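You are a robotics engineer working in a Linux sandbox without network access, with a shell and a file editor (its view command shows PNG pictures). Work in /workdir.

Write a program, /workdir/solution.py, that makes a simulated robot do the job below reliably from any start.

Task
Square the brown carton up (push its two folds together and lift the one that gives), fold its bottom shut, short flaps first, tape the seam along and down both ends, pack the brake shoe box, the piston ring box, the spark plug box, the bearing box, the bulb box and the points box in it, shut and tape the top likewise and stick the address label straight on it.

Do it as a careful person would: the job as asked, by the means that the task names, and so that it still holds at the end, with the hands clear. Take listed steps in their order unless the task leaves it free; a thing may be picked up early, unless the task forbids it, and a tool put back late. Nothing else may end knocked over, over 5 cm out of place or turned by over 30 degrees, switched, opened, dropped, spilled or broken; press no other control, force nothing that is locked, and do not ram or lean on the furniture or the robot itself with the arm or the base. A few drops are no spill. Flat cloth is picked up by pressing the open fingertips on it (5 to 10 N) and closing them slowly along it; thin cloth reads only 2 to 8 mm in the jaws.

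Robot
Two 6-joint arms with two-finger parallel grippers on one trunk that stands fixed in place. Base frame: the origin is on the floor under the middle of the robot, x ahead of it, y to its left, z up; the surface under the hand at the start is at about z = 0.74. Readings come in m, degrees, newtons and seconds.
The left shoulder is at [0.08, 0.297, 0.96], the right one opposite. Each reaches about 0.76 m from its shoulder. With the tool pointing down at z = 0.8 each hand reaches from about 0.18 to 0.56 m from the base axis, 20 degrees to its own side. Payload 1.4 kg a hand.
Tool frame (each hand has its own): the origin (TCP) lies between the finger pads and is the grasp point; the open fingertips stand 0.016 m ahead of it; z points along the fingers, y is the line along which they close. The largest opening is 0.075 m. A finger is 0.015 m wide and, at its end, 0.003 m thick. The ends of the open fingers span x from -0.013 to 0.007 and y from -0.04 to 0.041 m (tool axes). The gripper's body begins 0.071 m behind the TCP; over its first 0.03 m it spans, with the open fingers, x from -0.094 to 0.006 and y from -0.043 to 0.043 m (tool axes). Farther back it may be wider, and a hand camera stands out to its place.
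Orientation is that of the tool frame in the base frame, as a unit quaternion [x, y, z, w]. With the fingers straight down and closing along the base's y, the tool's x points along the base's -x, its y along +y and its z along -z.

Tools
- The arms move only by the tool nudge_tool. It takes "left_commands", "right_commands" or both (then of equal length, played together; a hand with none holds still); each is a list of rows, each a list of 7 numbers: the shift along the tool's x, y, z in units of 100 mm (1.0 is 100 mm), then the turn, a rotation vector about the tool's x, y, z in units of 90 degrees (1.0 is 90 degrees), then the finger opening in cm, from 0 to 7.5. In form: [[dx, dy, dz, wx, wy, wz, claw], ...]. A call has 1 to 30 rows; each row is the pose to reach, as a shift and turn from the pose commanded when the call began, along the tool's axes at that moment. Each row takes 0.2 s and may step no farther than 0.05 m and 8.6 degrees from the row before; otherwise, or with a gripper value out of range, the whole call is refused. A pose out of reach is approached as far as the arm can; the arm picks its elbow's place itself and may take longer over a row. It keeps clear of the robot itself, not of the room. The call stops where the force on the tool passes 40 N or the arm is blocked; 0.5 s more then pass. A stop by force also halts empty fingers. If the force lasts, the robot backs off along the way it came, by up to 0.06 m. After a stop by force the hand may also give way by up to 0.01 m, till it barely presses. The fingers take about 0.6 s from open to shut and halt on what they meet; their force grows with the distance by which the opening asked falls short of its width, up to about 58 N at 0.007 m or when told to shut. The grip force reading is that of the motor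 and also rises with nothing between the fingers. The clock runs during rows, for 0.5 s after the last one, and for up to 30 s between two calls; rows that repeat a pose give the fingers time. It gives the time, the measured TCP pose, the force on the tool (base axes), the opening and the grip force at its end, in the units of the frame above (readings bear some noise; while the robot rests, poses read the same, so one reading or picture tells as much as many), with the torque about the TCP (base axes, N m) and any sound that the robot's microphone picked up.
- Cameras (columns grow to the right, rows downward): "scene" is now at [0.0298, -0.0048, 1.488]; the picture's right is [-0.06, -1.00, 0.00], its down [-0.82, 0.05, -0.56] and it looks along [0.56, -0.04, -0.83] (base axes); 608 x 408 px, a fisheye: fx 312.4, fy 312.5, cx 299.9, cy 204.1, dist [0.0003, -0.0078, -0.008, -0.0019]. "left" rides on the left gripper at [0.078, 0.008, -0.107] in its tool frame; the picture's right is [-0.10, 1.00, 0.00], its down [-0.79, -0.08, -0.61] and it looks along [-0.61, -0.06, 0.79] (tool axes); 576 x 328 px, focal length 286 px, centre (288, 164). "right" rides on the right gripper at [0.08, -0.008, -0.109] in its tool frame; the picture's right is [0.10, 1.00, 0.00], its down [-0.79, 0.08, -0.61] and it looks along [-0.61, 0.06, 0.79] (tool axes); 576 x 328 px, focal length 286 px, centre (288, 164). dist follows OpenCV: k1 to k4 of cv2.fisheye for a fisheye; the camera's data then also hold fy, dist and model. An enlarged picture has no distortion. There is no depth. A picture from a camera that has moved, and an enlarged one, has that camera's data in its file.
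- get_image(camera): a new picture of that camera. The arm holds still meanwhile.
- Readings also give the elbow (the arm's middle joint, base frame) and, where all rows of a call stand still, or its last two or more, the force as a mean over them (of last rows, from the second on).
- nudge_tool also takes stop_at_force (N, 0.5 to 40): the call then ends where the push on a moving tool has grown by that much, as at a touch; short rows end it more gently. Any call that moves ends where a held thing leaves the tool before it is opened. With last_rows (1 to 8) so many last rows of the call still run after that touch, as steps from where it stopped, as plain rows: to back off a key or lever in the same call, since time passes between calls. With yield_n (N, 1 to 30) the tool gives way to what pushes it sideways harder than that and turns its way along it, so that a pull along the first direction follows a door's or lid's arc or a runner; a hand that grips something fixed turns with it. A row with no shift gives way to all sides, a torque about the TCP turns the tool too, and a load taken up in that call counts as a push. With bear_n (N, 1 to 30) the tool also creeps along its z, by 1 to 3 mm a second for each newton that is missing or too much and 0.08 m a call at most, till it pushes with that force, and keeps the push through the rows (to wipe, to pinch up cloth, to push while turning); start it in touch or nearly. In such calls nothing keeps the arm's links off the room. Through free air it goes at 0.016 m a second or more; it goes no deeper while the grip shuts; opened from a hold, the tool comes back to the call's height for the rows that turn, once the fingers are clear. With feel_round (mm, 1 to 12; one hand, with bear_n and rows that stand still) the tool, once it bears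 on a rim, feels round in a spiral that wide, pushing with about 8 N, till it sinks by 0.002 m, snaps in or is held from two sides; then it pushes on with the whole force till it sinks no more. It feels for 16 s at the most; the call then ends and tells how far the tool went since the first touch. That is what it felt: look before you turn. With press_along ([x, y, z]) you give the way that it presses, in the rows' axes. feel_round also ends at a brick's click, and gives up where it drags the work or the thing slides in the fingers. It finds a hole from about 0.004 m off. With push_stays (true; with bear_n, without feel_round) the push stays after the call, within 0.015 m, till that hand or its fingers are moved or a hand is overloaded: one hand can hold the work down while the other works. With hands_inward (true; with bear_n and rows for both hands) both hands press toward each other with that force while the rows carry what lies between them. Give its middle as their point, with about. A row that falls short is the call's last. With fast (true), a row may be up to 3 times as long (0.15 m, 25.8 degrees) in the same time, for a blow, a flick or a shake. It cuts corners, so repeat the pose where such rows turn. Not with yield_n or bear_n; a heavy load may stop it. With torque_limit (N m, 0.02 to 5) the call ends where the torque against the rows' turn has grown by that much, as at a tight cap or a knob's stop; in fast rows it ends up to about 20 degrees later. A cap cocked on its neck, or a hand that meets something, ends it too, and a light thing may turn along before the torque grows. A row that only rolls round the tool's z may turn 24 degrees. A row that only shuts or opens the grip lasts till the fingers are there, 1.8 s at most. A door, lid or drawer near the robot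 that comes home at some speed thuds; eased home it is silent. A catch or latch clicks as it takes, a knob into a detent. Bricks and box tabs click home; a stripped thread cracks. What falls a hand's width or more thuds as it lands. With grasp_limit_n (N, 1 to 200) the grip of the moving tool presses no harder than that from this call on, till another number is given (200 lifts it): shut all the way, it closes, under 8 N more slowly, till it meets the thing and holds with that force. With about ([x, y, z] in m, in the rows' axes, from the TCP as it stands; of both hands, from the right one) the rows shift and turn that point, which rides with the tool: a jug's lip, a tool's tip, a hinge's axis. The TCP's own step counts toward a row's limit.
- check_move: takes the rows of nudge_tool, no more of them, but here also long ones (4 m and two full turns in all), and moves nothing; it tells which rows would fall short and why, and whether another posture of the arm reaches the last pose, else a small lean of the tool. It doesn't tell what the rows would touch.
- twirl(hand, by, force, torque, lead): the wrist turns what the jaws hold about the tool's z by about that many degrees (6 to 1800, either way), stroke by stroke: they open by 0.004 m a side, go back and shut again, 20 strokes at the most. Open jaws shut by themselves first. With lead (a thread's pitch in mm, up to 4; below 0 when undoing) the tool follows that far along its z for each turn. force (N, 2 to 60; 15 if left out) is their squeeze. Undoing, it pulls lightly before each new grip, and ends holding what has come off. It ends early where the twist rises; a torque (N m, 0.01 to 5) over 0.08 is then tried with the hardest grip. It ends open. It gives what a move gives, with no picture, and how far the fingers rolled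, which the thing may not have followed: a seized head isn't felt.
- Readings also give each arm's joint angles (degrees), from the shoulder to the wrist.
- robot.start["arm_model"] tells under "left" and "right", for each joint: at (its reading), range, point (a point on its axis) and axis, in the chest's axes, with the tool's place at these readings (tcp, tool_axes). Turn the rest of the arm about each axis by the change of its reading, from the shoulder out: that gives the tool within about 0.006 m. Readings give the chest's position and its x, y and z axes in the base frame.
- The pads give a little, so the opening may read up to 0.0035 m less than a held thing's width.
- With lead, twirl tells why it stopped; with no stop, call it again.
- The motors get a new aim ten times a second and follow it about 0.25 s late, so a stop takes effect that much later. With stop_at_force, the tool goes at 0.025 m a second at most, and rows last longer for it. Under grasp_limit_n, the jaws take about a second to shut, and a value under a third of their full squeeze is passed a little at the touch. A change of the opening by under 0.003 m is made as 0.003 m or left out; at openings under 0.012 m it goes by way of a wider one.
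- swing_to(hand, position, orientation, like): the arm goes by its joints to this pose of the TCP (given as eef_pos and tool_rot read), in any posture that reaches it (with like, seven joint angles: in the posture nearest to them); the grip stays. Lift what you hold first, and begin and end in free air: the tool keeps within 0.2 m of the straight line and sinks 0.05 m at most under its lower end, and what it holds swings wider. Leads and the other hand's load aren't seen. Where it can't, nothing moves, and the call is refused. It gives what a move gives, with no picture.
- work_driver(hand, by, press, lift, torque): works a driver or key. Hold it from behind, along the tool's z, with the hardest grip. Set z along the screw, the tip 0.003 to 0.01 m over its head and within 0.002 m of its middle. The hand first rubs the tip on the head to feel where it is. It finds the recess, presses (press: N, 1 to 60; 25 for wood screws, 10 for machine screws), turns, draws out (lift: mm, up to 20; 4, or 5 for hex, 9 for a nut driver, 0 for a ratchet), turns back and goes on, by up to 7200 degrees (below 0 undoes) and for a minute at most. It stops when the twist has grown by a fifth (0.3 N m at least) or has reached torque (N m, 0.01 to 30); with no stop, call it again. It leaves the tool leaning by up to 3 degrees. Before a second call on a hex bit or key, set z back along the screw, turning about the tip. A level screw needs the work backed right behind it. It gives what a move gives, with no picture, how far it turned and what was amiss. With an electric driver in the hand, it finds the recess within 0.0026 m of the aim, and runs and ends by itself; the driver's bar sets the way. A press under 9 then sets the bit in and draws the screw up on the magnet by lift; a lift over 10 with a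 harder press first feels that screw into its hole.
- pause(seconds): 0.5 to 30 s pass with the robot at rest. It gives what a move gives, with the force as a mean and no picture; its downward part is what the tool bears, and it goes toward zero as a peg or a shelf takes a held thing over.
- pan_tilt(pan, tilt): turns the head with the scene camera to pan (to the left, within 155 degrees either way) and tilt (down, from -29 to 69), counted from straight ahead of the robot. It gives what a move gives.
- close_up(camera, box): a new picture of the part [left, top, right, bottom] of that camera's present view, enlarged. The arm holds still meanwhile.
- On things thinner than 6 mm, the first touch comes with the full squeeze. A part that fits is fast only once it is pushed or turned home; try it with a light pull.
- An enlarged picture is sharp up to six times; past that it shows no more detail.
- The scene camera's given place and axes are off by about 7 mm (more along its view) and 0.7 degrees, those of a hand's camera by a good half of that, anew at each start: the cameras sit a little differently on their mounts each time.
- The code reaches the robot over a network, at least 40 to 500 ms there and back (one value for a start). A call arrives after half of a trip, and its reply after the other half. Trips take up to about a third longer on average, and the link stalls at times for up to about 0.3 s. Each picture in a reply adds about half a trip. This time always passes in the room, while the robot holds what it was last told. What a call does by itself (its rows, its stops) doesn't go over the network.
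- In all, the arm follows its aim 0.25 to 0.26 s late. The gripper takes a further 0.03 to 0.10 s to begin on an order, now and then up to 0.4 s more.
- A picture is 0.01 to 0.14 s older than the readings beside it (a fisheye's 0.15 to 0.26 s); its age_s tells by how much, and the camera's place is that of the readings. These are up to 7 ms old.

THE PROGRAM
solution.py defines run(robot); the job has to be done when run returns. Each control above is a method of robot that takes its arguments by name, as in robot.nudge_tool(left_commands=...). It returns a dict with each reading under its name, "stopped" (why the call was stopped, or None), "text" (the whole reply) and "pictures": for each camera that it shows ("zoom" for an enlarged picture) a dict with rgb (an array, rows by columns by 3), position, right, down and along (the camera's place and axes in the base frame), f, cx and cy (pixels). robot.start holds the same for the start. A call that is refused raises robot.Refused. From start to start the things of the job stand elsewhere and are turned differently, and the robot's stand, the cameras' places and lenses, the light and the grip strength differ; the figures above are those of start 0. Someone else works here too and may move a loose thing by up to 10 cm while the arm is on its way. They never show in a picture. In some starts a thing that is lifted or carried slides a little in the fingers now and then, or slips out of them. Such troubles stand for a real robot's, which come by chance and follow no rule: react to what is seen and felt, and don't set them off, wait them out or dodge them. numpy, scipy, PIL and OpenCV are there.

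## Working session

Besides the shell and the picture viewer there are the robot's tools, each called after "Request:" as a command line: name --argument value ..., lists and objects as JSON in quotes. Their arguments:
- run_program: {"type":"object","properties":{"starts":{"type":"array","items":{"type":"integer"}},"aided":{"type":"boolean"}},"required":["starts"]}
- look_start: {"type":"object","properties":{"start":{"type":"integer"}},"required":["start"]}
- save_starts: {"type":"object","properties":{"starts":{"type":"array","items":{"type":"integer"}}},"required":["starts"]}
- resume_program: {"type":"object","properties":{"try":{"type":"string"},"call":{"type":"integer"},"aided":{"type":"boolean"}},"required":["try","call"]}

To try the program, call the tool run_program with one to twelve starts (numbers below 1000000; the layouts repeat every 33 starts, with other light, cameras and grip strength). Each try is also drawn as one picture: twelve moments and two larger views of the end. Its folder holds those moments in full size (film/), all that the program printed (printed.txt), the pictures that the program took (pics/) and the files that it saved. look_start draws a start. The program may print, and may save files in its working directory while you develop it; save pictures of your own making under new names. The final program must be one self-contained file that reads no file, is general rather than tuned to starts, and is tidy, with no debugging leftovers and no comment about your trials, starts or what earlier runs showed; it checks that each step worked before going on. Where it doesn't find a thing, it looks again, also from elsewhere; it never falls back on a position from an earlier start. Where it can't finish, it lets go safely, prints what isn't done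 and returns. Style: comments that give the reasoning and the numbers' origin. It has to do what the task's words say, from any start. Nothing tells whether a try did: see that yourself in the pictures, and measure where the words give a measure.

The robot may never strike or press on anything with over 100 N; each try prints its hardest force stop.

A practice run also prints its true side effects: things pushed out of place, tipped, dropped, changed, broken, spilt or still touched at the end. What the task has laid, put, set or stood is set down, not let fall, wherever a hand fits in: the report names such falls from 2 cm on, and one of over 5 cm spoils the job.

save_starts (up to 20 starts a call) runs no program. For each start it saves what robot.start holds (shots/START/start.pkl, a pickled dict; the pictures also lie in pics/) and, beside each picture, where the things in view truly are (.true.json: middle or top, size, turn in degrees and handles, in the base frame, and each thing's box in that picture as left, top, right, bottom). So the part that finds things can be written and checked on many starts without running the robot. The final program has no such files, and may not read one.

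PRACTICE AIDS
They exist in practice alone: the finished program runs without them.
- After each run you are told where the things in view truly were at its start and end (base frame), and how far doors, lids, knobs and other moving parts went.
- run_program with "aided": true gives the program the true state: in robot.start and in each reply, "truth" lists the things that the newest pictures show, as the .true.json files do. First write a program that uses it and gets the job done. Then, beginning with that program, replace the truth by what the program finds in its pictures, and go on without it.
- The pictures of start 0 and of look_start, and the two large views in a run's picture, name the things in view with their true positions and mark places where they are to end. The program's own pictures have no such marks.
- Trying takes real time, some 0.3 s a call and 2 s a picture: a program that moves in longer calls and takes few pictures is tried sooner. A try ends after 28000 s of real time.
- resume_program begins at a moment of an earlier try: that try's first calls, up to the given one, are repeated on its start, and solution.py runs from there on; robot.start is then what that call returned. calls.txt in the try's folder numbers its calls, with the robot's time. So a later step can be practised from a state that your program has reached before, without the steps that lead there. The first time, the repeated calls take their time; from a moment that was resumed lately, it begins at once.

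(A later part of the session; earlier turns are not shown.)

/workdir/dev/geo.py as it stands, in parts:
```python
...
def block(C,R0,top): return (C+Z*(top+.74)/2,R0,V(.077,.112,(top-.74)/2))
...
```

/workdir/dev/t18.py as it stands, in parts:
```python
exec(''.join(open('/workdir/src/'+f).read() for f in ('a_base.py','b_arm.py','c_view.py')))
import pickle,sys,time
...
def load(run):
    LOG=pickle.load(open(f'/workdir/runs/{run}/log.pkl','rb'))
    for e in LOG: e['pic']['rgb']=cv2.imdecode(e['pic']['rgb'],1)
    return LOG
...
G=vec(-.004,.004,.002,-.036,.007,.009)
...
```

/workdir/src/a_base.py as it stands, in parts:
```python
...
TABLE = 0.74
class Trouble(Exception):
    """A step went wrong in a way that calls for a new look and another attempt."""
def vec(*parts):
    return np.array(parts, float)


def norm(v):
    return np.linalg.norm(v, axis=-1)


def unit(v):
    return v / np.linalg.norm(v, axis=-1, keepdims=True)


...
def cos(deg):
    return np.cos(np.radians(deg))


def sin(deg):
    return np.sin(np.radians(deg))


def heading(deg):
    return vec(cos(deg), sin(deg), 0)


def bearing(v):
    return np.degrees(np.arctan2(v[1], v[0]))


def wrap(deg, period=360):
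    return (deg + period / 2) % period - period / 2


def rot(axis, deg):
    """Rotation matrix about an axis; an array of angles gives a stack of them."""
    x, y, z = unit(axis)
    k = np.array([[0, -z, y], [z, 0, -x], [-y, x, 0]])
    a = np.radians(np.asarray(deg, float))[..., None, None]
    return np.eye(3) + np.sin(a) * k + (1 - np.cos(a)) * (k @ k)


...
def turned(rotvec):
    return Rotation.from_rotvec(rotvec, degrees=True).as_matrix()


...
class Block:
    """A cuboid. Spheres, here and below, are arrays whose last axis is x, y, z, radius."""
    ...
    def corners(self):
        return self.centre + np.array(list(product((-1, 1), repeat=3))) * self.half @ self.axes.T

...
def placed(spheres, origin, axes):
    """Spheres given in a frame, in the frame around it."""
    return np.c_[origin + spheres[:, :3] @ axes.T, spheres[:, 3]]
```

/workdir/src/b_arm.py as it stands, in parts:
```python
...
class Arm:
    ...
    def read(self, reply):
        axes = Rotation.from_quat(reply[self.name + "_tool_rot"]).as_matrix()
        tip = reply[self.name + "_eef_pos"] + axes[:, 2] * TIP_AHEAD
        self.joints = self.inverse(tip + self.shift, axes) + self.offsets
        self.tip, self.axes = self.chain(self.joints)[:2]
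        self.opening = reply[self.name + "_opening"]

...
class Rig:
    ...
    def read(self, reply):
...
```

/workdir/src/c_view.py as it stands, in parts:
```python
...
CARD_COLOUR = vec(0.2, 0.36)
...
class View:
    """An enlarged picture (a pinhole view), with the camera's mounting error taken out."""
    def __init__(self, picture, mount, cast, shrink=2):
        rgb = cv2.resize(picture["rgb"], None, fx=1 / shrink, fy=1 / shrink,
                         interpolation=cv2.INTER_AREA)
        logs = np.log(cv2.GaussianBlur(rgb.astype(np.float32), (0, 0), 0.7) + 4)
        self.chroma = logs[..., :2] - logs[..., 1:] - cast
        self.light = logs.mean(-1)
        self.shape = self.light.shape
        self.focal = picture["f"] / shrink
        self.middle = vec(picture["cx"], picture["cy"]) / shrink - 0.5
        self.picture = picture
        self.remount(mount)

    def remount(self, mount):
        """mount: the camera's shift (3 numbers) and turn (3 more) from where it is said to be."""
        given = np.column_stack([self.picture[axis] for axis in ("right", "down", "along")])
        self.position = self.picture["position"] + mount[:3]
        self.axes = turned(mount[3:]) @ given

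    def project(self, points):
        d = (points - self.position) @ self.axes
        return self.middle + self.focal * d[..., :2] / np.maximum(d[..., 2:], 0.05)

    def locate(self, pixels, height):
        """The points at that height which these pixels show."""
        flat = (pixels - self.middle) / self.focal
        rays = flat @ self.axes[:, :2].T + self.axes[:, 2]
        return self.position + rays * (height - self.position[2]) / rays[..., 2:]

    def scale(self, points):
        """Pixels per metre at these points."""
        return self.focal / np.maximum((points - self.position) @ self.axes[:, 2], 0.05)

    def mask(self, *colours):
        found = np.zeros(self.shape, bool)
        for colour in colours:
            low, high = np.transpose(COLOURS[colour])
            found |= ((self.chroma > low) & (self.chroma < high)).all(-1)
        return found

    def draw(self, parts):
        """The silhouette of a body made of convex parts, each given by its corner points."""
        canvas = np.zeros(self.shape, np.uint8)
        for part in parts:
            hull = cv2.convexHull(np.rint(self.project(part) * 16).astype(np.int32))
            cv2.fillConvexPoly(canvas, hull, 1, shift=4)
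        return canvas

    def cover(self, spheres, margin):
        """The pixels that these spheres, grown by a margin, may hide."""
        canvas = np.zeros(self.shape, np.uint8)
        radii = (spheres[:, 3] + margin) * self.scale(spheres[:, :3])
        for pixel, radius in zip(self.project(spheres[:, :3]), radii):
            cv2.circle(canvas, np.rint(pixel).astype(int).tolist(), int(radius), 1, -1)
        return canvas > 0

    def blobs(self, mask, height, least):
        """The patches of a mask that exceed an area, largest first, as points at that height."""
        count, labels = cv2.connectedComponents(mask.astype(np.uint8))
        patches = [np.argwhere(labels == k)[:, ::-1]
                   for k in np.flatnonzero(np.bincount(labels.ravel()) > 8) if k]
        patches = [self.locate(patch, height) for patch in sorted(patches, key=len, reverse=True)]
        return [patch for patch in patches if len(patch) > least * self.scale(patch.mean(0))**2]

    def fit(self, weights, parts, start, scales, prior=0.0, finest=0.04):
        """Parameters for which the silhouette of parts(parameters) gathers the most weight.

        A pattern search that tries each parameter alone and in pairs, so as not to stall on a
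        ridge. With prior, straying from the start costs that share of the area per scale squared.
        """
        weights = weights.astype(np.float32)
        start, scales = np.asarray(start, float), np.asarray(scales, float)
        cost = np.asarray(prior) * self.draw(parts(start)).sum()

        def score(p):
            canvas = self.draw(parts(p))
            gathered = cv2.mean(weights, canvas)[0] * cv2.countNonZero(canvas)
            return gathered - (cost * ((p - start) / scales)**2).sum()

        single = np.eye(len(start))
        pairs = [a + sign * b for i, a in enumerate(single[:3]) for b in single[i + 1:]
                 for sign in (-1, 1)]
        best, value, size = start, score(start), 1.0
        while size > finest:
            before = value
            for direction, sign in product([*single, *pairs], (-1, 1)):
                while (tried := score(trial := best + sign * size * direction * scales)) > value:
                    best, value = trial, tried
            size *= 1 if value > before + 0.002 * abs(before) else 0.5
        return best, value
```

View /workdir/v/m.png

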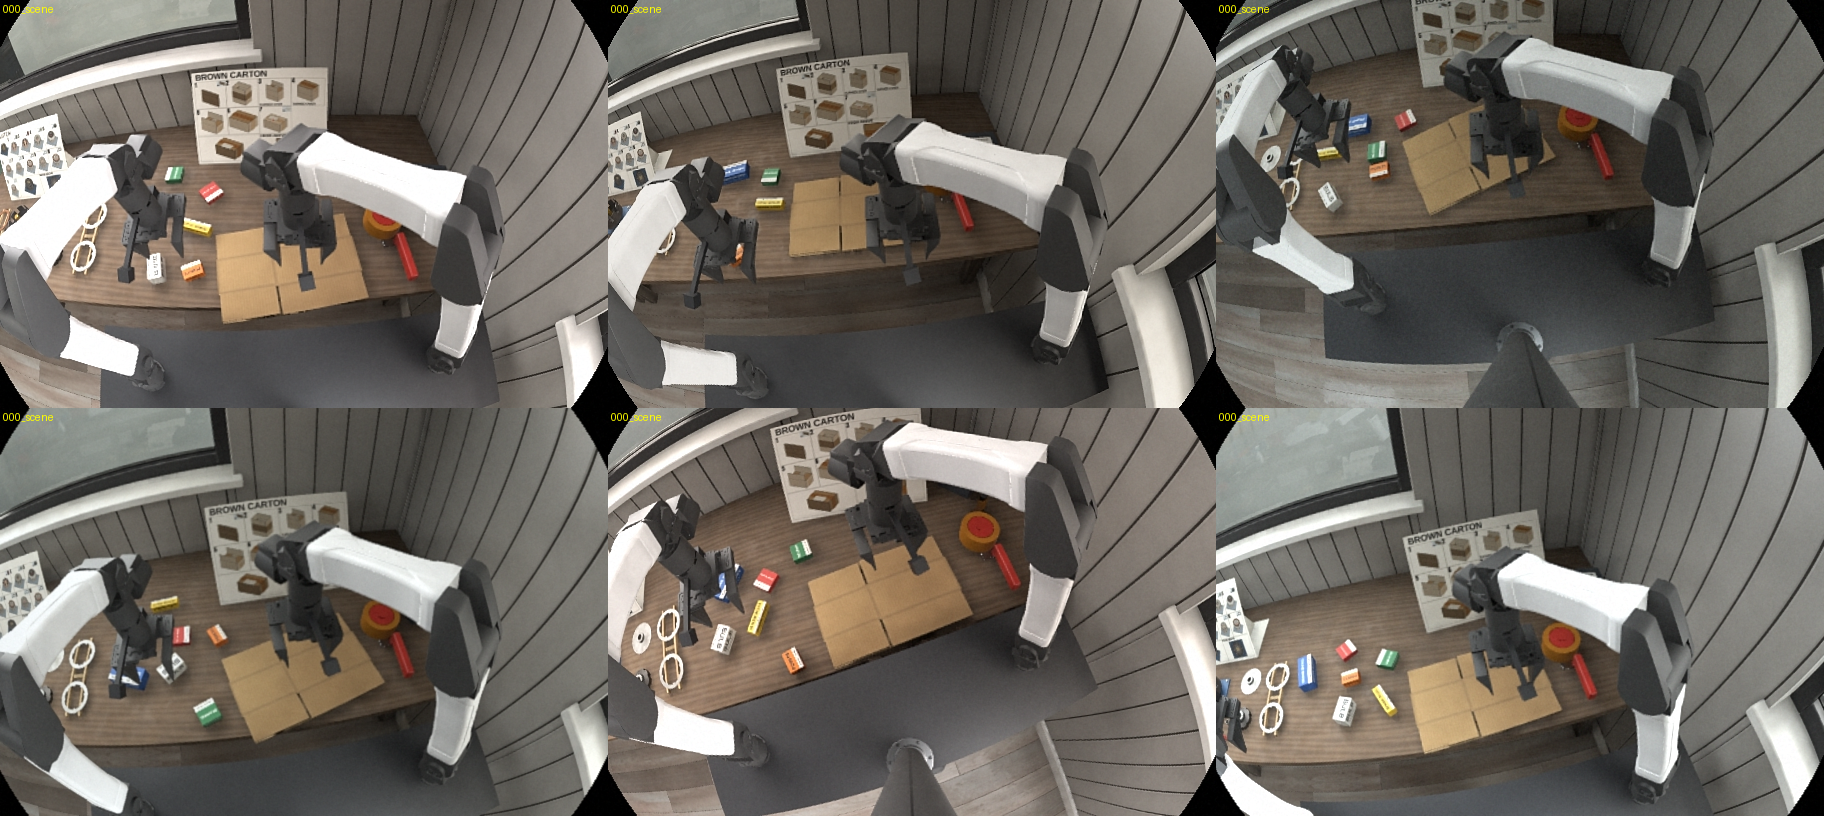

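```bash
cd /workdir/dev; cat > t22.py <<'E'
exec(open('t18.py').read().split("if __name__")[0])
rows=[]
for run in ('048_start0','048_start4','048_start20'):
    LOG=load(run); rows.append(np.hstack([cv2.resize(e['pic']['rgb'],(480,int(480*e['pic']['rgb'].shape[0]/e['pic']['rgb'].shape[1])))[:360,:,::-1] if 0 else cv2.resize(e['pic']['rgb'],(480,400))[...,::-1] for e in (LOG[1],LOG[0],LOG[2])]))
    print([ (e['tag'],e['pic']['rgb'].shape,round(e['pic']['f'])) for e in LOG[:5]])
    T={t['name']:t for e in LOG for t in e['truth']}; print(T.get('red tape gun'),T.get('address label')); print([n for n in T if 'carton' not in n])
cv2.imwrite('../v/m.png',np.vstack(rows))
E
python3 t22.py; ls ../runs/046_start6/pics | head -8; ls ../runs/048_start4
```

```text
262_zoom.json
262_zoom.png
270_scene.json
270_scene.png
277_scene.json
277_scene.png
285_right.json
285_right.png
calls.txt
film
film.png
pics
printed.txt
solution.pyTraceback (most recent call last):
  File "/workdir/dev/t22.py", line 4, in <module>
    LOG=load(run); rows.append(np.hstack([cv2.resize(e['pic']['rgb'],(480,int(480*e['pic']['rgb'].shape[0]/e['pic']['rgb'].shape[1])))[:360,:,::-1] if 0 else cv2.resize(e['pic']['rgb'],(480,400))[...,::-1] for e in (LOG[1],LOG[0],LOG[2])]))
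  File "<string>", line 7, in load
KeyError: 'pic'
```

View /workdir/v/m.png

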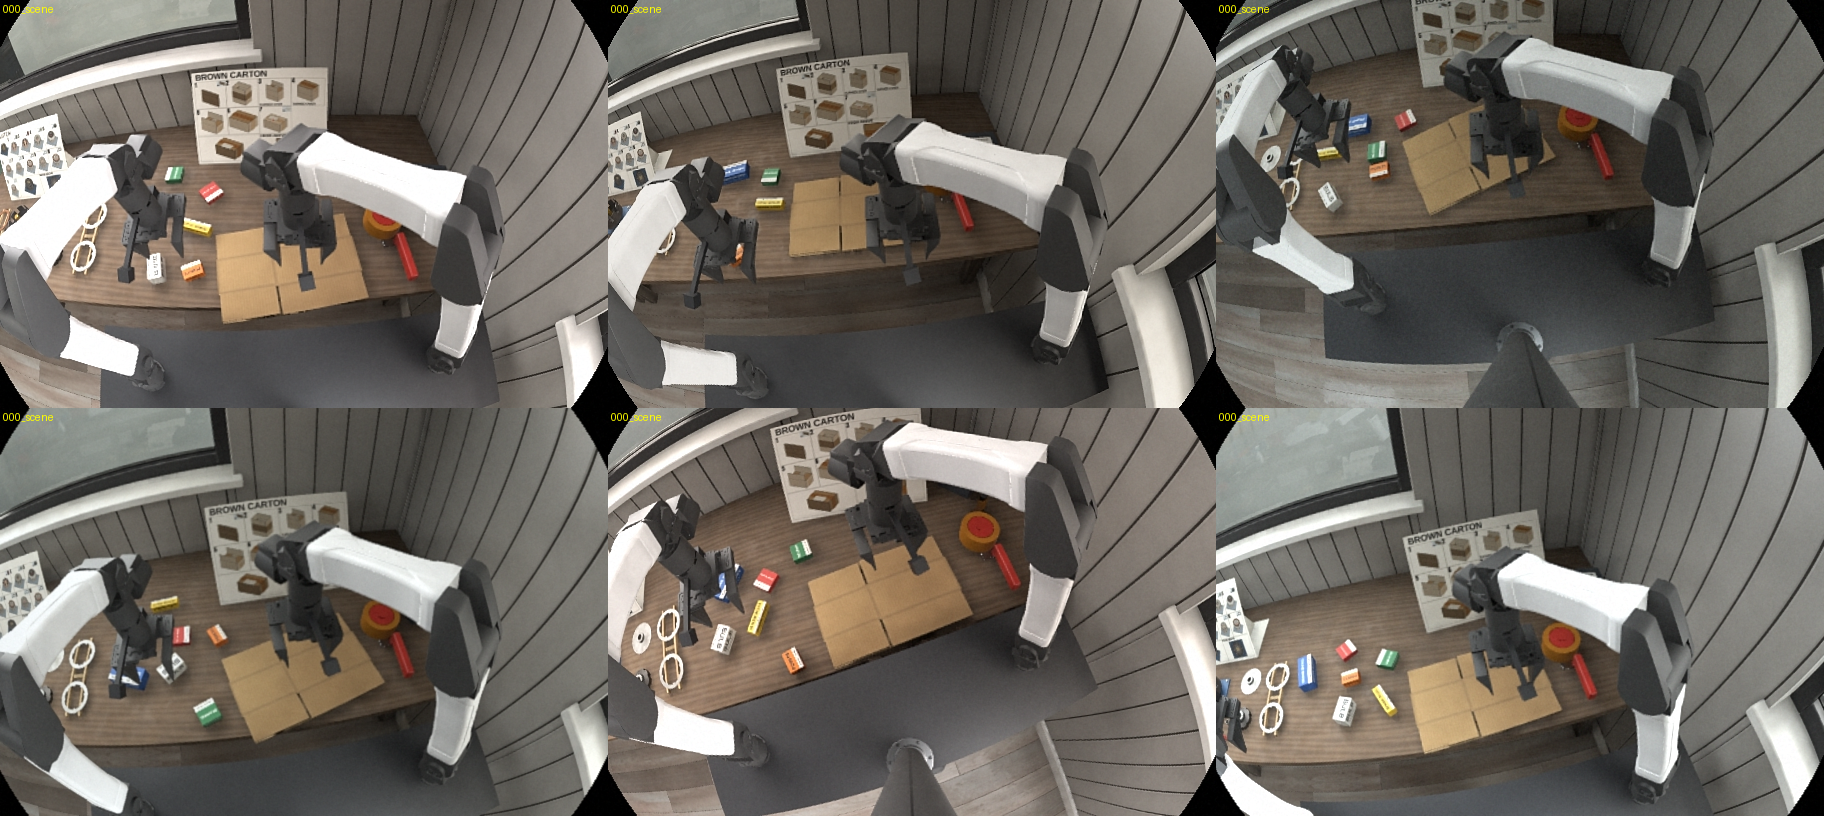

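```bash
cd /workdir/dev; sed -i "s/('048_start0','048_start4','048_start20')/('047_start0','047_start4','047_start6')/" t22.py; python3 t22.py | cut -c1-900; ls ../runs/047_start20 ../runs/047_start20/pics | head -30
```

```text
[('mid', (608, 608, 3), 527), ('left', (608, 608, 3), 621), ('right', (608, 608, 3), 717), ('flat', (608, 608, 3), 868), ('brake shoe box', (608, 608, 3), 2268)]
{'name': 'red tape gun', 'centre': [0.428, -0.282, 0.769], 'size': [0.307, 0.125, 0.058], 'yaw': 6.0, 'tilt': 0, 'foot_top_z': [0.74, 0.798], 'handles': [[0.337, -0.308, 0.769]]} {'name': 'address label', 'centre': [0.535, -0.438, 0.815], 'size': [0.076, 0.114, 0.0], 'yaw': -96.0, 'tilt': 0, 'foot_top_z': [0.814, 0.816]}
['brake shoe box', 'piston ring box', 'spark plug box', 'bearing box', 'bulb box', 'points box', 'address label', 'red tape gun', 'steel plate', 'plate rest', 'label feeder', 'clutch hub']
[('mid', (608, 608, 3), 529), ('left', (608, 608, 3), 621), ('right', (608, 608, 3), 717), ('flat', (608, 608, 3), 1013), ('brake shoe box', (608, 608, 3), 2268)]
{'name': 'red tape gun', 'centre': [0.562, -0.198, 0.769], 'size': [0.307, 0.125, 0.058], 'yaw': 5.0, 'tilt': 0, 'foot_top_z': [0.74, 0.798], 'handles': [[0.47, -0.223, 0.769]]} {'name': 'address label', 'centre': [0.643, -0.325, 0.815], 'size': [0.076, 0.114, 0.0], 'yaw': -90.0, 'tilt': 0, 'foot_top_z': [0.814, 0.816]}
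['brake shoe box', 'piston ring box', 'spark plug box', 'bearing box', 'bulb box', 'points box', 'address label', 'red tape gun', 'steel plate']
[('mid', (608, 608, 3), 529), ('left', (608, 608, 3), 621), ('right', (608, 608, 3), 716), ('flat', (608, 608, 3), 933), ('brake shoe box', (608, 608, 3), 2268)]
{'name': 'red tape gun', 'centre': [0.462, -0.348, 0.769], 'size': [0.307, 0.125, 0.058], 'yaw': 5.0, 'tilt': 0, 'foot_top_z': [0.74, 0.798], 'handles': [[0.37, -0.373, 0.769]]} {'name': 'address label', 'centre': [0.543, -0.475, 0.815], 'size': [0.076, 0.114, 0.0], 'yaw': -90.0, 'tilt': 0, 'foot_top_z': [0.814, 0.816]}
['brake shoe box', 'piston ring box', 'spark plug box', 'bearing box', 'bulb box', 'points box', 'address label', 'steel plate', 'red tape gun', 'clutch hub', 'plate rest']
../runs/047_start20:
calls.txt
film
film.png
pics
printed.txt
solution.py

../runs/047_start20/pics:
000_left.json
000_left.png
000_right.json
000_right.png
000_scene.json
000_scene.png
002_scene.json
002_scene.png
006_zoom.json
006_zoom.png
007_zoom.json
007_zoom.png
008_zoom.json
008_zoom.png
009_zoom.json
009_zoom.png
010_zoom.json
010_zoom.png
011_zoom.json
011_zoom.png
012_zoom.json
```

View /workdir/v/m.png

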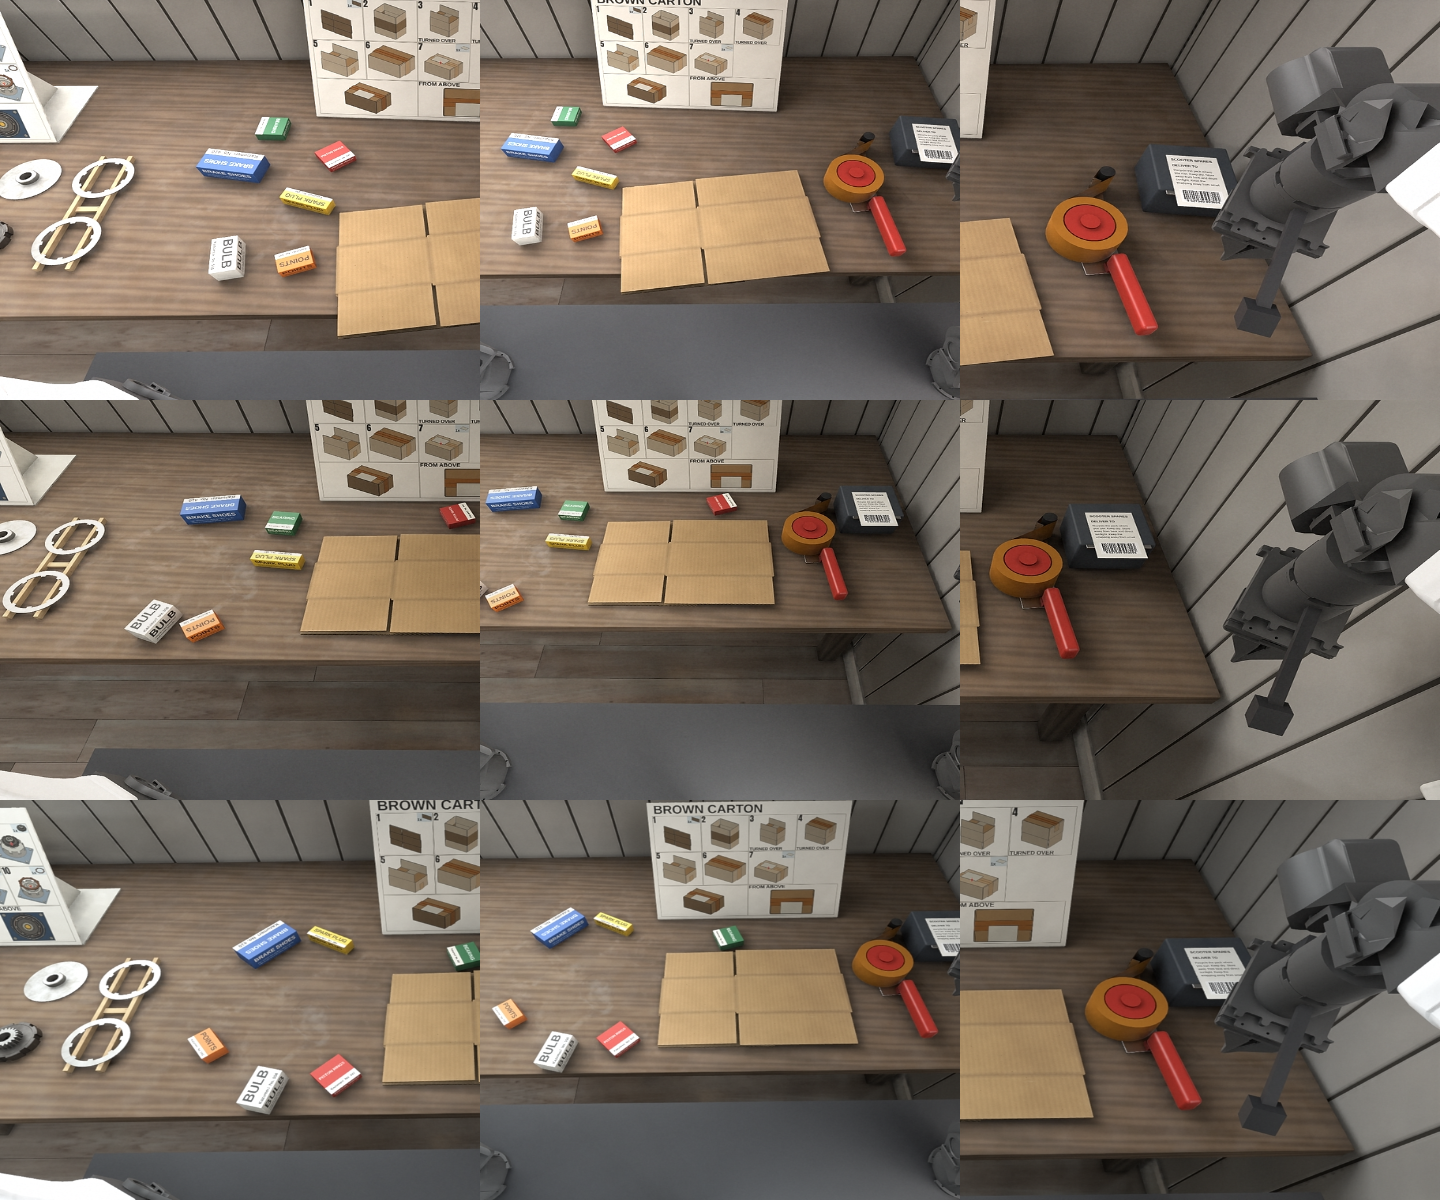

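```bash
cd /workdir/dev; cat > t23.py <<'E'
exec(open('t18.py').read().split("if __name__")[0])
np.set_printoptions(precision=4)
tiles=[]
for run in ('047_start0','047_start4','047_start6'):
    LOG=load(run); T={t['name']:t for e in LOG for t in e['truth']}
    if 'label feeder' in T: print(T['label feeder'],T['plate rest'],T['clutch hub'])
    v=View(LOG[2]['pic'],np.zeros(6),0,1); t=T['red tape gun']; c=vec(*t['centre']); G=rot(Z,t['yaw'])
    def parts(p):
        o=c+vec(p[0],p[1],0)
        return [Block(o+G@vec((p[2]+p[3])/2,-.016,0),G,vec((p[3]-p[2])/2,p[4],.012)).corners(),np.array([o+G@(vec(p[5],p[6],w)+p[7]*heading(a)) for a in range(0,360,15) for w in(-.025,.025)])]
    p,s=v.fit(v.mask('red','orange')*2.-1,parts,[0,0,-.15,-.03,.016,.037,.009,.055],[.003]*8); print(p)
    im=LOG[2]['pic']['rgb'][...,::-1].copy(); cv2.drawContours(im,cv2.findContours(v.draw(parts(p)),0,1)[0],-1,(0,255,0))
    o=c+vec(p[0],p[1],0)
    for P in (o+G@vec(.1415,-.05,.025),o+G@vec(.1415,-.05,-.025)): cv2.circle(im,v.project(P).astype(int).tolist(),3,(255,255,0))
    l=T['address label']; L=vec(*l['centre'])+vec(p[0],p[1],0); A=rot(Z,l['yaw']+90)
    for b in (Block(L,A,vec(.057,.038,0)),Block(L+A@vec(.032,0,-.0375),A,vec(.065,.065,.0375))): cv2.drawContours(im,cv2.findContours(v.draw([b.corners()]),0,1)[0],-1,(0,0,255))
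    tiles.append(im[130:530,30:400]); print(np.median(v.light[v.draw([Block(L,A,vec(.05,.03,0)).corners()])>0]),np.median(v.light[v.mask('wood')]),np.median(v.light[v.mask('card')]))
cv2.imwrite('../v/m.png',np.hstack(tiles))
E
python3 t23.py
```

```text
{'name': 'label feeder', 'centre': [0.561, -0.441, 0.777], 'size': [0.12, 0.118, 0.075], 'yaw': -96.0, 'tilt': 0, 'foot_top_z': [0.74, 0.815]} {'name': 'plate rest', 'centre': [0.468, 0.64, 0.746], 'size': [0.06, 0.27, 0.012], 'yaw': -90.0, 'tilt': 0, 'foot_top_z': [0.74, 0.752]} {'name': 'clutch hub', 'centre': [0.398, 0.785, 0.754], 'size': [0.08, 0.08, 0.028], 'yaw': -78.0, 'tilt': 0, 'foot_top_z': [0.74, 0.768]}
[-0.0056  0.0036 -0.1536 -0.0219  0.0121  0.0355  0.0101  0.0546]
5.3555884 4.305586 5.0402937
[-0.0043 -0.0053 -0.1519 -0.0218  0.0123  0.0376  0.0097  0.0558]
5.232313 4.057149 4.81478
[ 0.0047  0.0015 -0.156  -0.0232  0.0124  0.0338  0.0118  0.0558]
5.1812534 4.2395883 4.882127
```

View /workdir/v/m.png

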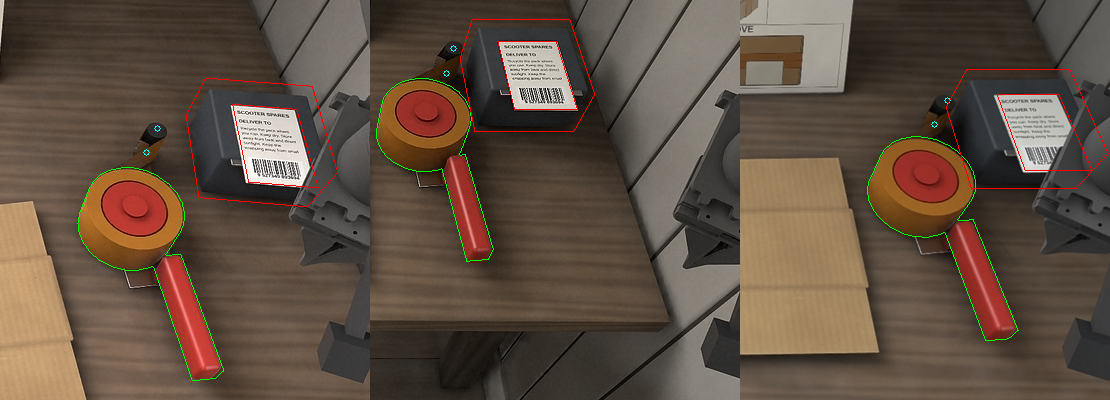

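```bash
cd /workdir/src; cat > d_things.py <<'E'
# ----------------------------------------------------------------------------------------- things

# The carton, measured between its fold lines: half its length, half its width, its walls' height
# and its flaps' length. Its own x runs across it and its y along the seam.
LONG, SHORT, WALL, FLAP = 0.1115, 0.0765, 0.101, 0.075
CARD = 0.004  # thickness: by so much the short flaps are hinged below the long ones
SIDES = np.array([X, Y, -X, -Y])  # far, left, near, right while the carton's yaw is 0
FAR_SIDE, LEFT_SIDE, NEAR_SIDE, RIGHT_SIDE = range(4)

BOXES = {  # colour; length, width and height
    "brake shoe box": ("blue", vec(0.11, 0.052, 0.036)),
    "bulb box": ("grey", vec(0.07, 0.04, 0.038)),
    "spark plug box": ("yellow", vec(0.09, 0.026, 0.026)),
    "points box": ("orange", vec(0.055, 0.038, 0.024)),
    "bearing box": ("green", vec(0.054, 0.054, 0.022)),
    "piston ring box": ("red", vec(0.056, 0.056, 0.018)),
}
LABEL_HALF, LABEL_HEIGHT = vec(0.057, 0.038, 0), 0.815  # its x points from the free end inwards


@dataclass
class Tube:
    """The carton lying on a long wall. At a rise of 0 degrees it is flat, at 90 it is square."""

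    centre: np.ndarray  # of the wall that it lies on, at z = 0
    yaw: float
    rise: float
    taped: bool = False  # its far end is shut
    scales = (0.006, 0.006, 4, 8)

    @property
    def axes(self):
        return rot(Z, self.yaw)

    def at(self, across, along, z):
        return self.centre + self.axes @ vec(across, along, z)

    def numbers(self):
        return np.r_[self.centre[:2], self.yaw, self.rise]

    def having(self, p):
        return replace(self, centre=vec(p[0], p[1], 0), yaw=p[2], rise=np.clip(p[3], 0, 150))

    def parts(self):
        wall = 2 * SHORT - CARD
        layers = ((0, TABLE), (-wall * cos(self.rise), TABLE + 2 * CARD + wall * sin(self.rise)))
        ends = (-WALL / 2 - FLAP, WALL / 2 + (CARD if self.taped else FLAP))
        return [self.centre + vec(*((x, y + shift, z) for x in ends for y in (-LONG, LONG)
                                    for shift, z in layers)) @ self.axes.T]

    def blocks(self):
        local = self.parts()[0] @ self.axes
        return [Block(self.axes @ local.mean(0), self.axes, np.ptp(local, axis=0) / 2)]


@dataclass
class Carton:
    """The carton standing: inverted, on the edges of its top flaps, or upright on its bottom."""

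    centre: np.ndarray  # at z = 0
    yaw: float
    inverted: bool
    flaps: np.ndarray = field(default_factory=lambda: np.zeros(4))  # by side: 0 open, 90 shut
    skew: float = 0.0  # degrees out of square
    scales = (0.006, 0.006, 4, 3, 20, 20, 20, 20)

    @property
    def axes(self):
        return rot(Z, self.yaw)

    @property
    def top(self):
        """The height of the long flaps' hinges."""
        return TABLE + WALL + (FLAP + 0.001 if self.inverted else 0.002)

    def at(self, across, along, above):
        return self.centre + self.axes @ vec(across, along, self.top + above)

    def numbers(self):
        return np.r_[self.centre[:2], self.yaw, self.skew, self.flaps]

    def having(self, p):
        return replace(self, centre=vec(p[0], p[1], 0), yaw=p[2], skew=p[3],
                       flaps=np.clip(p[4:], -60, 90))

    def flap(self, side, angle):
        """The middle of a flap's hinge, and as axes its outer normal, hinge and way to its edge."""
        out = self.axes @ SIDES[side]
        along = np.cross(Z, out)
        hinge = self.at(*SIDES[side, :2] * (SHORT, LONG), -CARD * (side % 2))
        return hinge, rot(along, -angle) @ np.column_stack([out, along, Z])

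    def blocks(self):
        height = (self.top - TABLE) / 2
        blocks = [Block(self.at(0, 0, -height), self.axes, vec(SHORT, LONG, height))]
        for side, angle in enumerate(self.flaps):
            hinge, axes = self.flap(side, angle)
            half = vec(CARD / 4, (SHORT if side % 2 else LONG) - 0.002, FLAP / 2)
            blocks.append(Block(hinge + axes[:, 2] * FLAP / 2, axes, half))
        return blocks

    def parts(self):
        shear = np.outer(self.axes[:, 0], self.axes[:, 1]) * sin(self.skew)
        corners = [block.corners() for block in self.blocks()]
        return [points + (points - self.centre) @ shear for points in corners]


@dataclass
class Gun:
    """The tape gun. Its x runs from the handle to the roller and its z along the roll's axle."""

    origin: np.ndarray
    axes: np.ndarray
    HEIGHT = TABLE + 0.029  # of the origin while it lies on its side
    WEIGHT, CENTRE = 4.3, vec(0.04, 0, 0)  # from the joint torques while it is held
    ROLL, ROLL_RADIUS = vec(0.036, 0.01, 0), 0.055
    ROLLER, ROLLER_RADIUS = vec(0.1415, -0.05, 0), 0.012
    GRIP = vec(-0.05, -0.016, 0)  # on the handle, as near the roll as the fingers can go
    SPHERES = vec(*[(x, -0.016, 0, 0.016) for x in np.linspace(-0.14, -0.04, 6)],
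                  *[(*(vec(0.036, 0.01, 0) + 0.029 * heading(a)), 0.028) for a in range(0, 360, 45)],
                  *[(0.1415, -0.05, z, 0.012) for z in (-0.016, 0, 0.016)],
                  *[(0.11, -0.025, z, 0.017) for z in (-0.011, 0.011)])

    def at(self, point):
        return self.origin + self.axes @ point

    def blocks(self):
        return [Block(self.at(centre), self.axes, vec(*half)) for centre, half in (
            ((-0.0875, -0.016, 0), (0.066, 0.0125, 0.012)), (self.ROLL, (0.05, 0.05, 0.027)),
            ((0.12, -0.035, 0), (0.033, 0.028, 0.027)))]

    def parts(self):
        """What shows red or orange: the handle and the roll."""
        rim = self.ROLL + self.ROLL_RADIUS * rot(Z, np.arange(0, 360, 15))[:, :, 0]
        roll = np.vstack([rim + 0.025 * Z, rim - 0.025 * Z])
        return [self.blocks()[0].corners(), self.origin + roll @ self.axes.T]

    def spheres(self):
        return placed(self.SPHERES, self.origin, self.axes)


def lying(point, yaw, half):
    """A block that lies on the table."""
    return Block(vec(point[0], point[1], TABLE + half[2]), rot(Z, yaw), half)


def yaw_of(thing):
    return bearing(thing.axes[:, 0])


def feeder_of(label):
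    """The feeder under the label: 0.12 square, with the label's near end overhanging by 0.024."""
    return lying(label.centre + 0.026 * label.axes[:, 0], yaw_of(label), vec(0.059, 0.06, 0.0375))


E
cat > e_eyes.py <<'E'
# ------------------------------------------------------------------------------------------ sight

HEAD_TILT = 55  # from here the whole table is in view
BRIGHT_COLOURS = ("blue", "green", "red", "orange", "yellow")
# The last 0.04 of the shut fingers in tool axes: a wedge, measured in enlarged pictures.
FINGERS = vec(*((x, side * y, z) for z, back, y in ((0, -0.0047, 0.0013), (-0.04, -0.0363, 0.0085))
                for x in (back, 0.007) for side in (-1, 1)))


class Eyes:
    """Finds things with the head camera."""

    def __init__(self, rig):
        self.rig = rig
        self.mount, self.cast = np.zeros(6), np.zeros(2)
        self.head = None
        self.turn(0)

    def turn(self, pan):
        self.rig.read(self.rig.robot.pan_tilt(pan=pan, tilt=HEAD_TILT))
        self.head = self.rig.robot.get_image(camera="scene")["pictures"]["scene"]

    def view(self, point, size, shrink=2):
        """An enlarged picture of that size around a point, knowing what the arms hide in it."""
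        head = self.head
        ray = point - head["position"]
        aside = vec(ray @ head["right"], ray @ head["down"])
        angle = np.arctan2(norm(aside), ray @ head["along"])  # a fisheye's radius grows with it
        radius = min(size / 2 * head["f"] / norm(ray), 200)
        limits = head["rgb"].shape[1::-1]
        pixel = np.clip(vec(head["cx"], head["cy"]) + head["f"] * angle * unit(aside),
                        radius, vec(*limits) - radius)
        box = np.r_[pixel - radius, pixel + radius].astype(int).tolist()
        reply = self.rig.read(self.rig.robot.close_up(camera="scene", box=box))
        view = View(reply["pictures"]["zoom"], self.mount, self.cast, shrink)
        for arm in self.rig.arms:
            body = view.cover(arm.spheres(arm.joints, arm.opening), 0.025)
            view.hidden |= body & ~view.mask("card", "wood", *BRIGHT_COLOURS)
        return view

    def balance(self):
        """Take the camera's colour cast from the carton, the largest patch of its colour."""
        view = self.view(vec(0.45, 0, TABLE), 0.8)
        _, labels = cv2.connectedComponents(view.mask("card").astype(np.uint8))
        areas = np.bincount(labels.ravel())[1:]
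        if not len(areas):
            raise Trouble("the carton is not in sight")
        self.cast += np.median(view.chroma[labels == areas.argmax() + 1], 0) - CARD_COLOUR

    def room(self):
        """The table's near edge and right end (at a wall), and the standing instruction card."""
        view = self.view(vec(0.45, -0.15, TABLE), 1.0, shrink=1)
        xs, ys = np.arange(0.12, 0.9, 0.002), np.arange(-0.7, 0.4, 0.004)
        grid = np.stack([*np.meshgrid(xs, ys, indexing="ij"), np.full((len(xs), len(ys)), TABLE)], -1)
        light, wood, grey = (view.sample(image, grid) for image in
                             (view.light, view.mask("wood"), view.mask("grey")))
        # The floor is wooden too, but the table's edge shows as a step in brightness all along.
        step = np.median((light[3:] - light[:-3])[:, abs(ys) < 0.38], 1)
        step[xs[3:] > 0.42] = 0
        edge = xs[np.flatnonzero(step > 0.6 * step.max()).max()] + 0.002
        front = (xs > edge + 0.01) & (xs < edge + 0.09)
        wall = ys[np.flatnonzero(wood[front].mean(0) > 0.6).min()]
        # The card is the only grey thing on the table that is over 0.2 wide.
        grey[xs < edge + 0.3] = grey[xs > edge + 0.58] = grey[:, ys < wall + 0.2] = 0
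        wide = cv2.morphologyEx(grey, cv2.MORPH_CLOSE, np.ones((5, 9)))
        rows, columns = np.nonzero(cv2.morphologyEx(wide, cv2.MORPH_OPEN, np.ones((3, 50))))
        if not len(rows):
            raise Trouble("the instruction card is not in sight")
        foot = columns[rows < rows.min() + 12]
        ends = ys[foot.min()], ys[foot.max()]
        card = lying((xs[rows.min()] + 0.06, np.mean(ends)), 0, vec(0.06, np.ptp(ends) / 2, 0.17))
        return edge, wall, card

    def fingertip(self, arm):
        """The shut fingertips against the table or the carton: a view and their pixel, or None."""
        view = self.view(arm.tip, 0.13, shrink=1)
        grey = np.clip((0.2 - view.chroma.sum(-1)) / 0.1, -1, 1)  # wood has 0.35, the fingers 0
        shift, wedge = np.zeros(2), FINGERS @ arm.axes.T

        def tip(p):
            return arm.tip + view.axes[:, :2] @ p

        for radius in (0.035, 0.022, 0.022):
            weights = grey * view.cover(np.r_[tip(shift), 0][None], radius)
            shift, score = view.fit(weights, lambda p: [tip(p) + wedge], shift, (0.004, 0.004))
        seen = weights.clip(0).sum()
        return (view, view.project(tip(shift))) if score > 0.9 * seen > 0 else None

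    def carton(self, guesses, others=()):
        """The carton, as whichever of the guesses explains the picture best once fitted to it."""
        for size in (0.56, 0.9):
            view = self.view(guesses[0].blocks()[0].centre + 0.02 * Z, size)
            view.hidden |= view.draw(others) > 0
            colour = view.mask("card", "orange") & ~view.hidden
            weights = np.where(view.hidden, 0, 2.0 * colour - 1)
            patch = view.patches(colour, 0.004)
            if not patch:
                continue
            patch = np.vstack(patch)

            def fitted(guess):
                prior = np.r_[0, 0, 0, 2e-4, [3e-4] * 4][:len(guess.scales)]
                p, score = view.fit(weights, lambda p: guess.having(p).parts(), guess.numbers(),
                                    guess.scales, prior)
                return score / len(patch), guess.having(p)

            found = [fitted(guess) for guess in guesses]
            if max(f[0] for f in found) < 0.95:  # it has moved: start where the colour now is
                for guess, turn in product(guesses, (0, -30, 30)):
                    pixels = np.argwhere(view.draw(guess.parts()))[:, ::-1].mean(0)
                    now, before = view.locate(vec(patch.mean(0), pixels), TABLE + 0.08)
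                    found.append(fitted(replace(guess, centre=guess.centre + now - before,
                                                yaw=guess.yaw + turn)))
            quality, best = max(found, key=lambda f: f[0])
            if quality > 0.9:
                return best
        raise Trouble("the carton does not look as it should")

    def fit_box(self, view, name, guess):
        """A box fitted near a guess, and how well it stands out from the table around it."""
        colour = BOXES[name][0]
        foreign = view.mask("wood", *(c for c in BRIGHT_COLOURS if c != colour))
        weights = (1.0 - 2 * foreign - view.mask("card")) * ~view.hidden
        p, _ = view.fit(weights, lambda p: [lying(p, p[2], guess.half).corners()],
                        np.r_[guess.centre[:2], yaw_of(guess)], (0.006, 0.006, 10), prior=1e-4)
        box = lying(p, p[2], guess.half)
        inside = (view.draw([box.corners()]) > 0) & ~view.hidden
        around = (view.draw([replace(box, half=box.half + 0.006).corners()]) > 0) & ~inside
        around &= ~view.hidden
        if not inside.any() or not around.any() or view.mask(colour)[inside].mean() < 0.25:
            return 0, box
        return weights[inside].mean() - weights[around].clip(0).mean(), box

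    def box_in(self, view, name):
        """The best of the patches that have a box's colour, fitted."""
        colour, size = BOXES[name]
        found = [(0, None)]
        for patch in view.patches(view.mask(colour) & ~view.hidden, 0.0005, most=0.012):
            points = view.locate(patch, TABLE + 0.7 * size[2])
            yaw = bearing(np.linalg.eigh(np.cov(points[:, :2].T))[1][:, 1])
            found += [self.fit_box(view, name, lying(points.mean(0), yaw + turn, size / 2))
                      for turn in (0, 45, 90)]
        return max(found, key=lambda f: f[0])

    def box(self, name, guess):
        """A box on the table near where it was, or None."""
        view = self.view(guess.centre, 0.22)
        quality, box = self.fit_box(view, name, guess)
        if quality < 0.75:
            quality, box = self.box_in(self.view(guess.centre, 0.42), name)
            if quality > 0.6:
                quality, box = self.fit_box(self.view(box.centre, 0.22), name, box)
        return box if quality > 0.6 else None

    def boxes(self, names):
        """Those of the named boxes that lie anywhere on the table."""
        views = [self.view(vec(0.5, y, TABLE), 0.6) for y in (0.38, 0.05)]
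        found = {}
        for name in names:
            quality, box = max((self.box_in(view, name) for view in views), key=lambda f: f[0])
            if quality > 0.55 and (box := self.box(name, box)):
                found[name] = box
        return found

    def gun(self, near):
        """The gun lying on the table. Its roll is the widest patch of red and orange."""
        view = self.view(near, 0.56)
        colour = view.mask("red", "orange")
        depth = cv2.distanceTransform(cv2.dilate(colour.astype(np.uint8), np.ones((3, 3))),
                                      cv2.DIST_L2, 3)
        roll = view.locate(vec(*np.unravel_index(depth.argmax(), depth.shape)[::-1]), Gun.HEIGHT)
        weights = np.where(view.hidden, 0, 2.0 * colour - 1)

        def posed(p):
            return Gun(vec(p[0], p[1], Gun.HEIGHT) - rot(Z, p[2]) @ Gun.ROLL, rot(Z, p[2]))

        yaw = max(range(-180, 180, 5),
                  key=lambda a: (weights * view.draw(posed((*roll[:2], a)).parts())).sum())
        p, score = view.fit(weights, lambda p: posed(p).parts(), (*roll[:2], yaw), (0.005, 0.005, 3))
        area = view.draw(posed(p).parts())
        if score < 0.8 * area[~view.hidden].sum() or score < 0.25 * area.sum():
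            raise Trouble("the tape gun is not in sight")
        return posed(p)

    def label(self, near, height, size=0.3):
        """The label lying level at a height: a patch of its size, brighter than the carton."""
        view = self.view(vec(near[0], near[1], height), size)
        wood = np.median(view.light[view.mask("wood")]) if view.mask("wood").any() else 4.2
        found = [(0, None)]
        for level in (0.5, 0.7, 0.9):  # log brightness above the table; the paper has 0.9 to 1.2
            white = (view.mask("grey") & (view.light > wood + level)).astype(np.uint8)
            bars = np.ones((round(0.008 * view.scale(near)) | 1,) * 2)  # wider than the print
            white = cv2.morphologyEx(white, cv2.MORPH_CLOSE, bars) > 0
            for patch in view.patches(white, 0.004, most=0.014):
                points = view.locate(patch, height)
                yaw = bearing(np.linalg.eigh(np.cov(points[:, :2].T))[1][:, 1])

                def posed(p):
                    return Block(vec(p[0], p[1], height), rot(Z, p[2]), LABEL_HALF)

                p, score = view.fit(2.0 * white - 1, lambda p: [posed(p).corners()],
                                    (*points.mean(0)[:2], wrap(yaw, 180)), (0.003, 0.003, 3))
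                found.append((score / max(len(patch), view.draw([posed(p).corners()]).sum()),
                              posed(p)))
        quality, label = max(found, key=lambda f: f[0])
        return label if quality > 0.75 else None


E
python3 - <<'E'
import re
s=open('c_view.py').read()
s=s.replace('''        self.picture = picture
        self.remount(mount)
''','''        self.hidden = np.zeros(self.shape, bool)
        self.picture = picture
        self.remount(mount)
''')
s=s.replace('''        """mount: the camera's shift (3 numbers) and turn (3 more) from where it is said to be."""
        given = np.column_stack([self.picture[axis] for axis in ("right", "down", "along")])
        self.position = self.picture["position"] + mount[:3]
        self.axes = turned(mount[3:]) @ given
''','''        """mount: the camera's shift (3 numbers) and turn (3 more) from where it is said to be."""
        given = np.column_stack([self.picture[axis] for axis in ("right", "down", "along")])
        self.position = self.picture["position"] + given @ mount[:3]
        self.axes = given @ turned(mount[3:])
''')
a=s.index('    def blobs('); b=s.index('    def fit(')
s=s[:a]+'''    def sample(self, image, points):
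        """The values of a map of this view at a grid of points."""
        return cv2.remap(image.astype(np.float32), self.project(points).astype(np.float32), None,
                         cv2.INTER_NEAREST)

    def patches(self, mask, least, most=np.inf):
        """The pixels of each patch of a mask whose area on the table is within these bounds."""
        _, labels = cv2.connectedComponents(mask.astype(np.uint8))
        patches = [np.argwhere(labels == k)[:, ::-1]
                   for k in np.flatnonzero(np.bincount(labels.ravel()) > 30) if k]
        return [patch for patch in patches
                if least < len(patch) / self.scale(self.locate(patch.mean(0), TABLE))**2 < most]

'''+s[b:]
open('c_view.py','w').write(s)
E
cd ../dev; cat > base.py <<'E'
import glob,pickle,sys,time,json,os
SRC=[f for f in sorted(glob.glob('/workdir/src/[a-w]_*.py'))]
exec(compile(''.join(open(f).read() for f in SRC),'SRC','exec'))
np.set_printoptions(precision=3,suppress=True,linewidth=200)
def loadpic(f):
    d=json.load(open(f[:-4]+'.json')); d={k:(np.array(v) if isinstance(v,list) else v) for k,v in d.items()}; d['rgb']=cv2.imread(f)[...,::-1].copy(); return d
def resample(pics,point,size,head):
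    """what close_up would give, made from pictures taken from the same place"""
    al=unit(point-head['position']); r=unit(np.cross(head['down'],al)); dn=np.cross(al,r); f=304/np.tan(size/2/norm(point-head['position']))
    u,v=np.meshgrid(np.arange(608)+.5-304,np.arange(608)+.5-304); rays=u[...,None]*r+v[...,None]*dn+f*al; out=np.full((608,608,3),90,np.uint8)
    for p in sorted(pics,key=lambda p:p['f']):
        x,y,z=(rays@p[k] for k in('right','down','along'))
        if p.get('model')=='fisheye':
            q=np.hypot(x,y); t=np.arctan2(q,z); k=p['dist']; t=t*(1+k[0]*t**2+k[1]*t**4+k[2]*t**6+k[3]*t**8); x,y=x*t/q,y*t/q
        else: x,y=x/z,y/z
        mx,my=(p['cx']-.5+p['f']*x).astype('f4'),(p['cy']-.5+p['f']*y).astype('f4'); H,W=p['rgb'].shape[:2]; ok=(mx>0)&(mx<W-1)&(my>0)&(my<H-1)
        out[ok]=cv2.remap(p['rgb'],mx,my,cv2.INTER_LINEAR)[ok]
    return dict(rgb=out,position=head['position'],right=r,down=dn,along=al,f=f,cx=304,cy=304)
class OffEyes(Eyes):
    def __init__(s,pics,head): s.pics,s.head=pics,head; s.mount,s.cast=np.zeros(6),np.zeros(2); s.views=[]
    def view(s,point,size,shrink=2):
        v=View(resample(s.pics,point,size,s.head),s.mount,s.cast,shrink); s.views.append(v); return v
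def overlay(v,parts,size=None):
    im=cv2.resize(v.picture['rgb'],v.shape[::-1],interpolation=cv2.INTER_AREA)[...,::-1].copy()
    im[v.hidden]=im[v.hidden]//2+np.uint8([60,0,0]); cv2.drawContours(im,cv2.findContours(v.draw(parts),0,1)[0],-1,(0,255,0)); return im if size is None else cv2.resize(im,(size,size))
E
cat > t24.py <<'E'
exec(open('base.py').read())
for run in ('047_start0','047_start4','047_start6'):
    LOG=pickle.load(open(f'/workdir/runs/{run}/log.pkl','rb'))[:10]; T={t['name']:t for e in LOG for t in e['truth']}
    for e in LOG: e['pic']['rgb']=cv2.imdecode(e['pic']['rgb'],1)
    head=loadpic(f'/workdir/runs/{run}/pics/002_scene.png'); E=OffEyes([e['pic'] for e in LOG]+[head],head); t0=time.time()
    E.balance(); print(E.cast,E.room(),time.time()-t0)
    c=E.carton([Tube(vec(.42,.05,0),0,0)]); t=T['brown carton']; print(c,vec(*t['centre'])-rot(Z,t['yaw']+90)[:,1]*.075,t['yaw']+90,time.time()-t0)
    B=E.boxes(BOXES)
    for n in BOXES: print(n[:6],(B[n].centre-T[n]['centre'])[:2]*1e3 if n in B else None,round(wrap(yaw_of(B[n])-T[n]['yaw'],90)) if n in B else '',end='; ')
    g=E.gun(vec(.47,-.3,.77)); print('\ngun',(g.origin-T['red tape gun']['centre'])*1e3,yaw_of(g)-T['red tape gun']['yaw'],time.time()-t0)
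    l=E.label(vec(.6,-.43,.815),.815,.5); print('label',l and ((l.centre-T['address label']['centre'])*1e3,yaw_of(l)-T['address label']['yaw']-90),time.time()-t0)
E
python3 t24.py
```

```text
[ 0.001 -0.047] (np.float64(0.2420000000000001), np.float64(-0.5279999999999998), Block(centre=array([0.776, 0.16 , 0.91 ]), axes=array([[1., 0., 0.],
       [0., 1., 0.],
       [0., 0., 1.]]), half=array([0.06 , 0.128, 0.17 ]))) 0.22087669372558594Traceback (most recent call last):
  File "/workdir/dev/t24.py", line 7, in <module>
    c=E.carton([Tube(vec(.42,.05,0),0,0)]); t=T['brown carton']; print(c,vec(*t['centre'])-rot(Z,t['yaw']+90)[:,1]*.075,t['yaw']+90,time.time()-t0)
  File "SRC", line 838, in carton
Trouble: the carton does not look as it should
```

```bash
cd /workdir/dev; cat > t25.py <<'E'
exec(open('base.py').read())
tiles=[]
for run in ('047_start0','047_start4'):
    LOG=pickle.load(open(f'/workdir/runs/{run}/log.pkl','rb'))[:10]; T={t['name']:t for e in LOG for t in e['truth']}
    for e in LOG: e['pic']['rgb']=cv2.imdecode(e['pic']['rgb'],1)
    head=loadpic(f'/workdir/runs/{run}/pics/002_scene.png'); E=OffEyes([e['pic'] for e in LOG]+[head],head)
    E.balance(); v=E.view(vec(.45,-.15,TABLE),1.,1); print(E.cast)
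    im=np.zeros((*v.shape,3),np.uint8)
    for c,col in dict(card=(60,160,220),wood=(40,60,90),grey=(200,200,200),blue=(255,0,0),green=(0,255,0),red=(0,0,255),orange=(0,120,255),yellow=(0,255,255)).items(): im[v.mask(c)]=col
    tiles.append(im)
cv2.imwrite('../v/m.png',np.hstack(tiles))
E
python3 t25.py
```

```text
[ 0.001 -0.047]
[ 0.004 -0.022]
```

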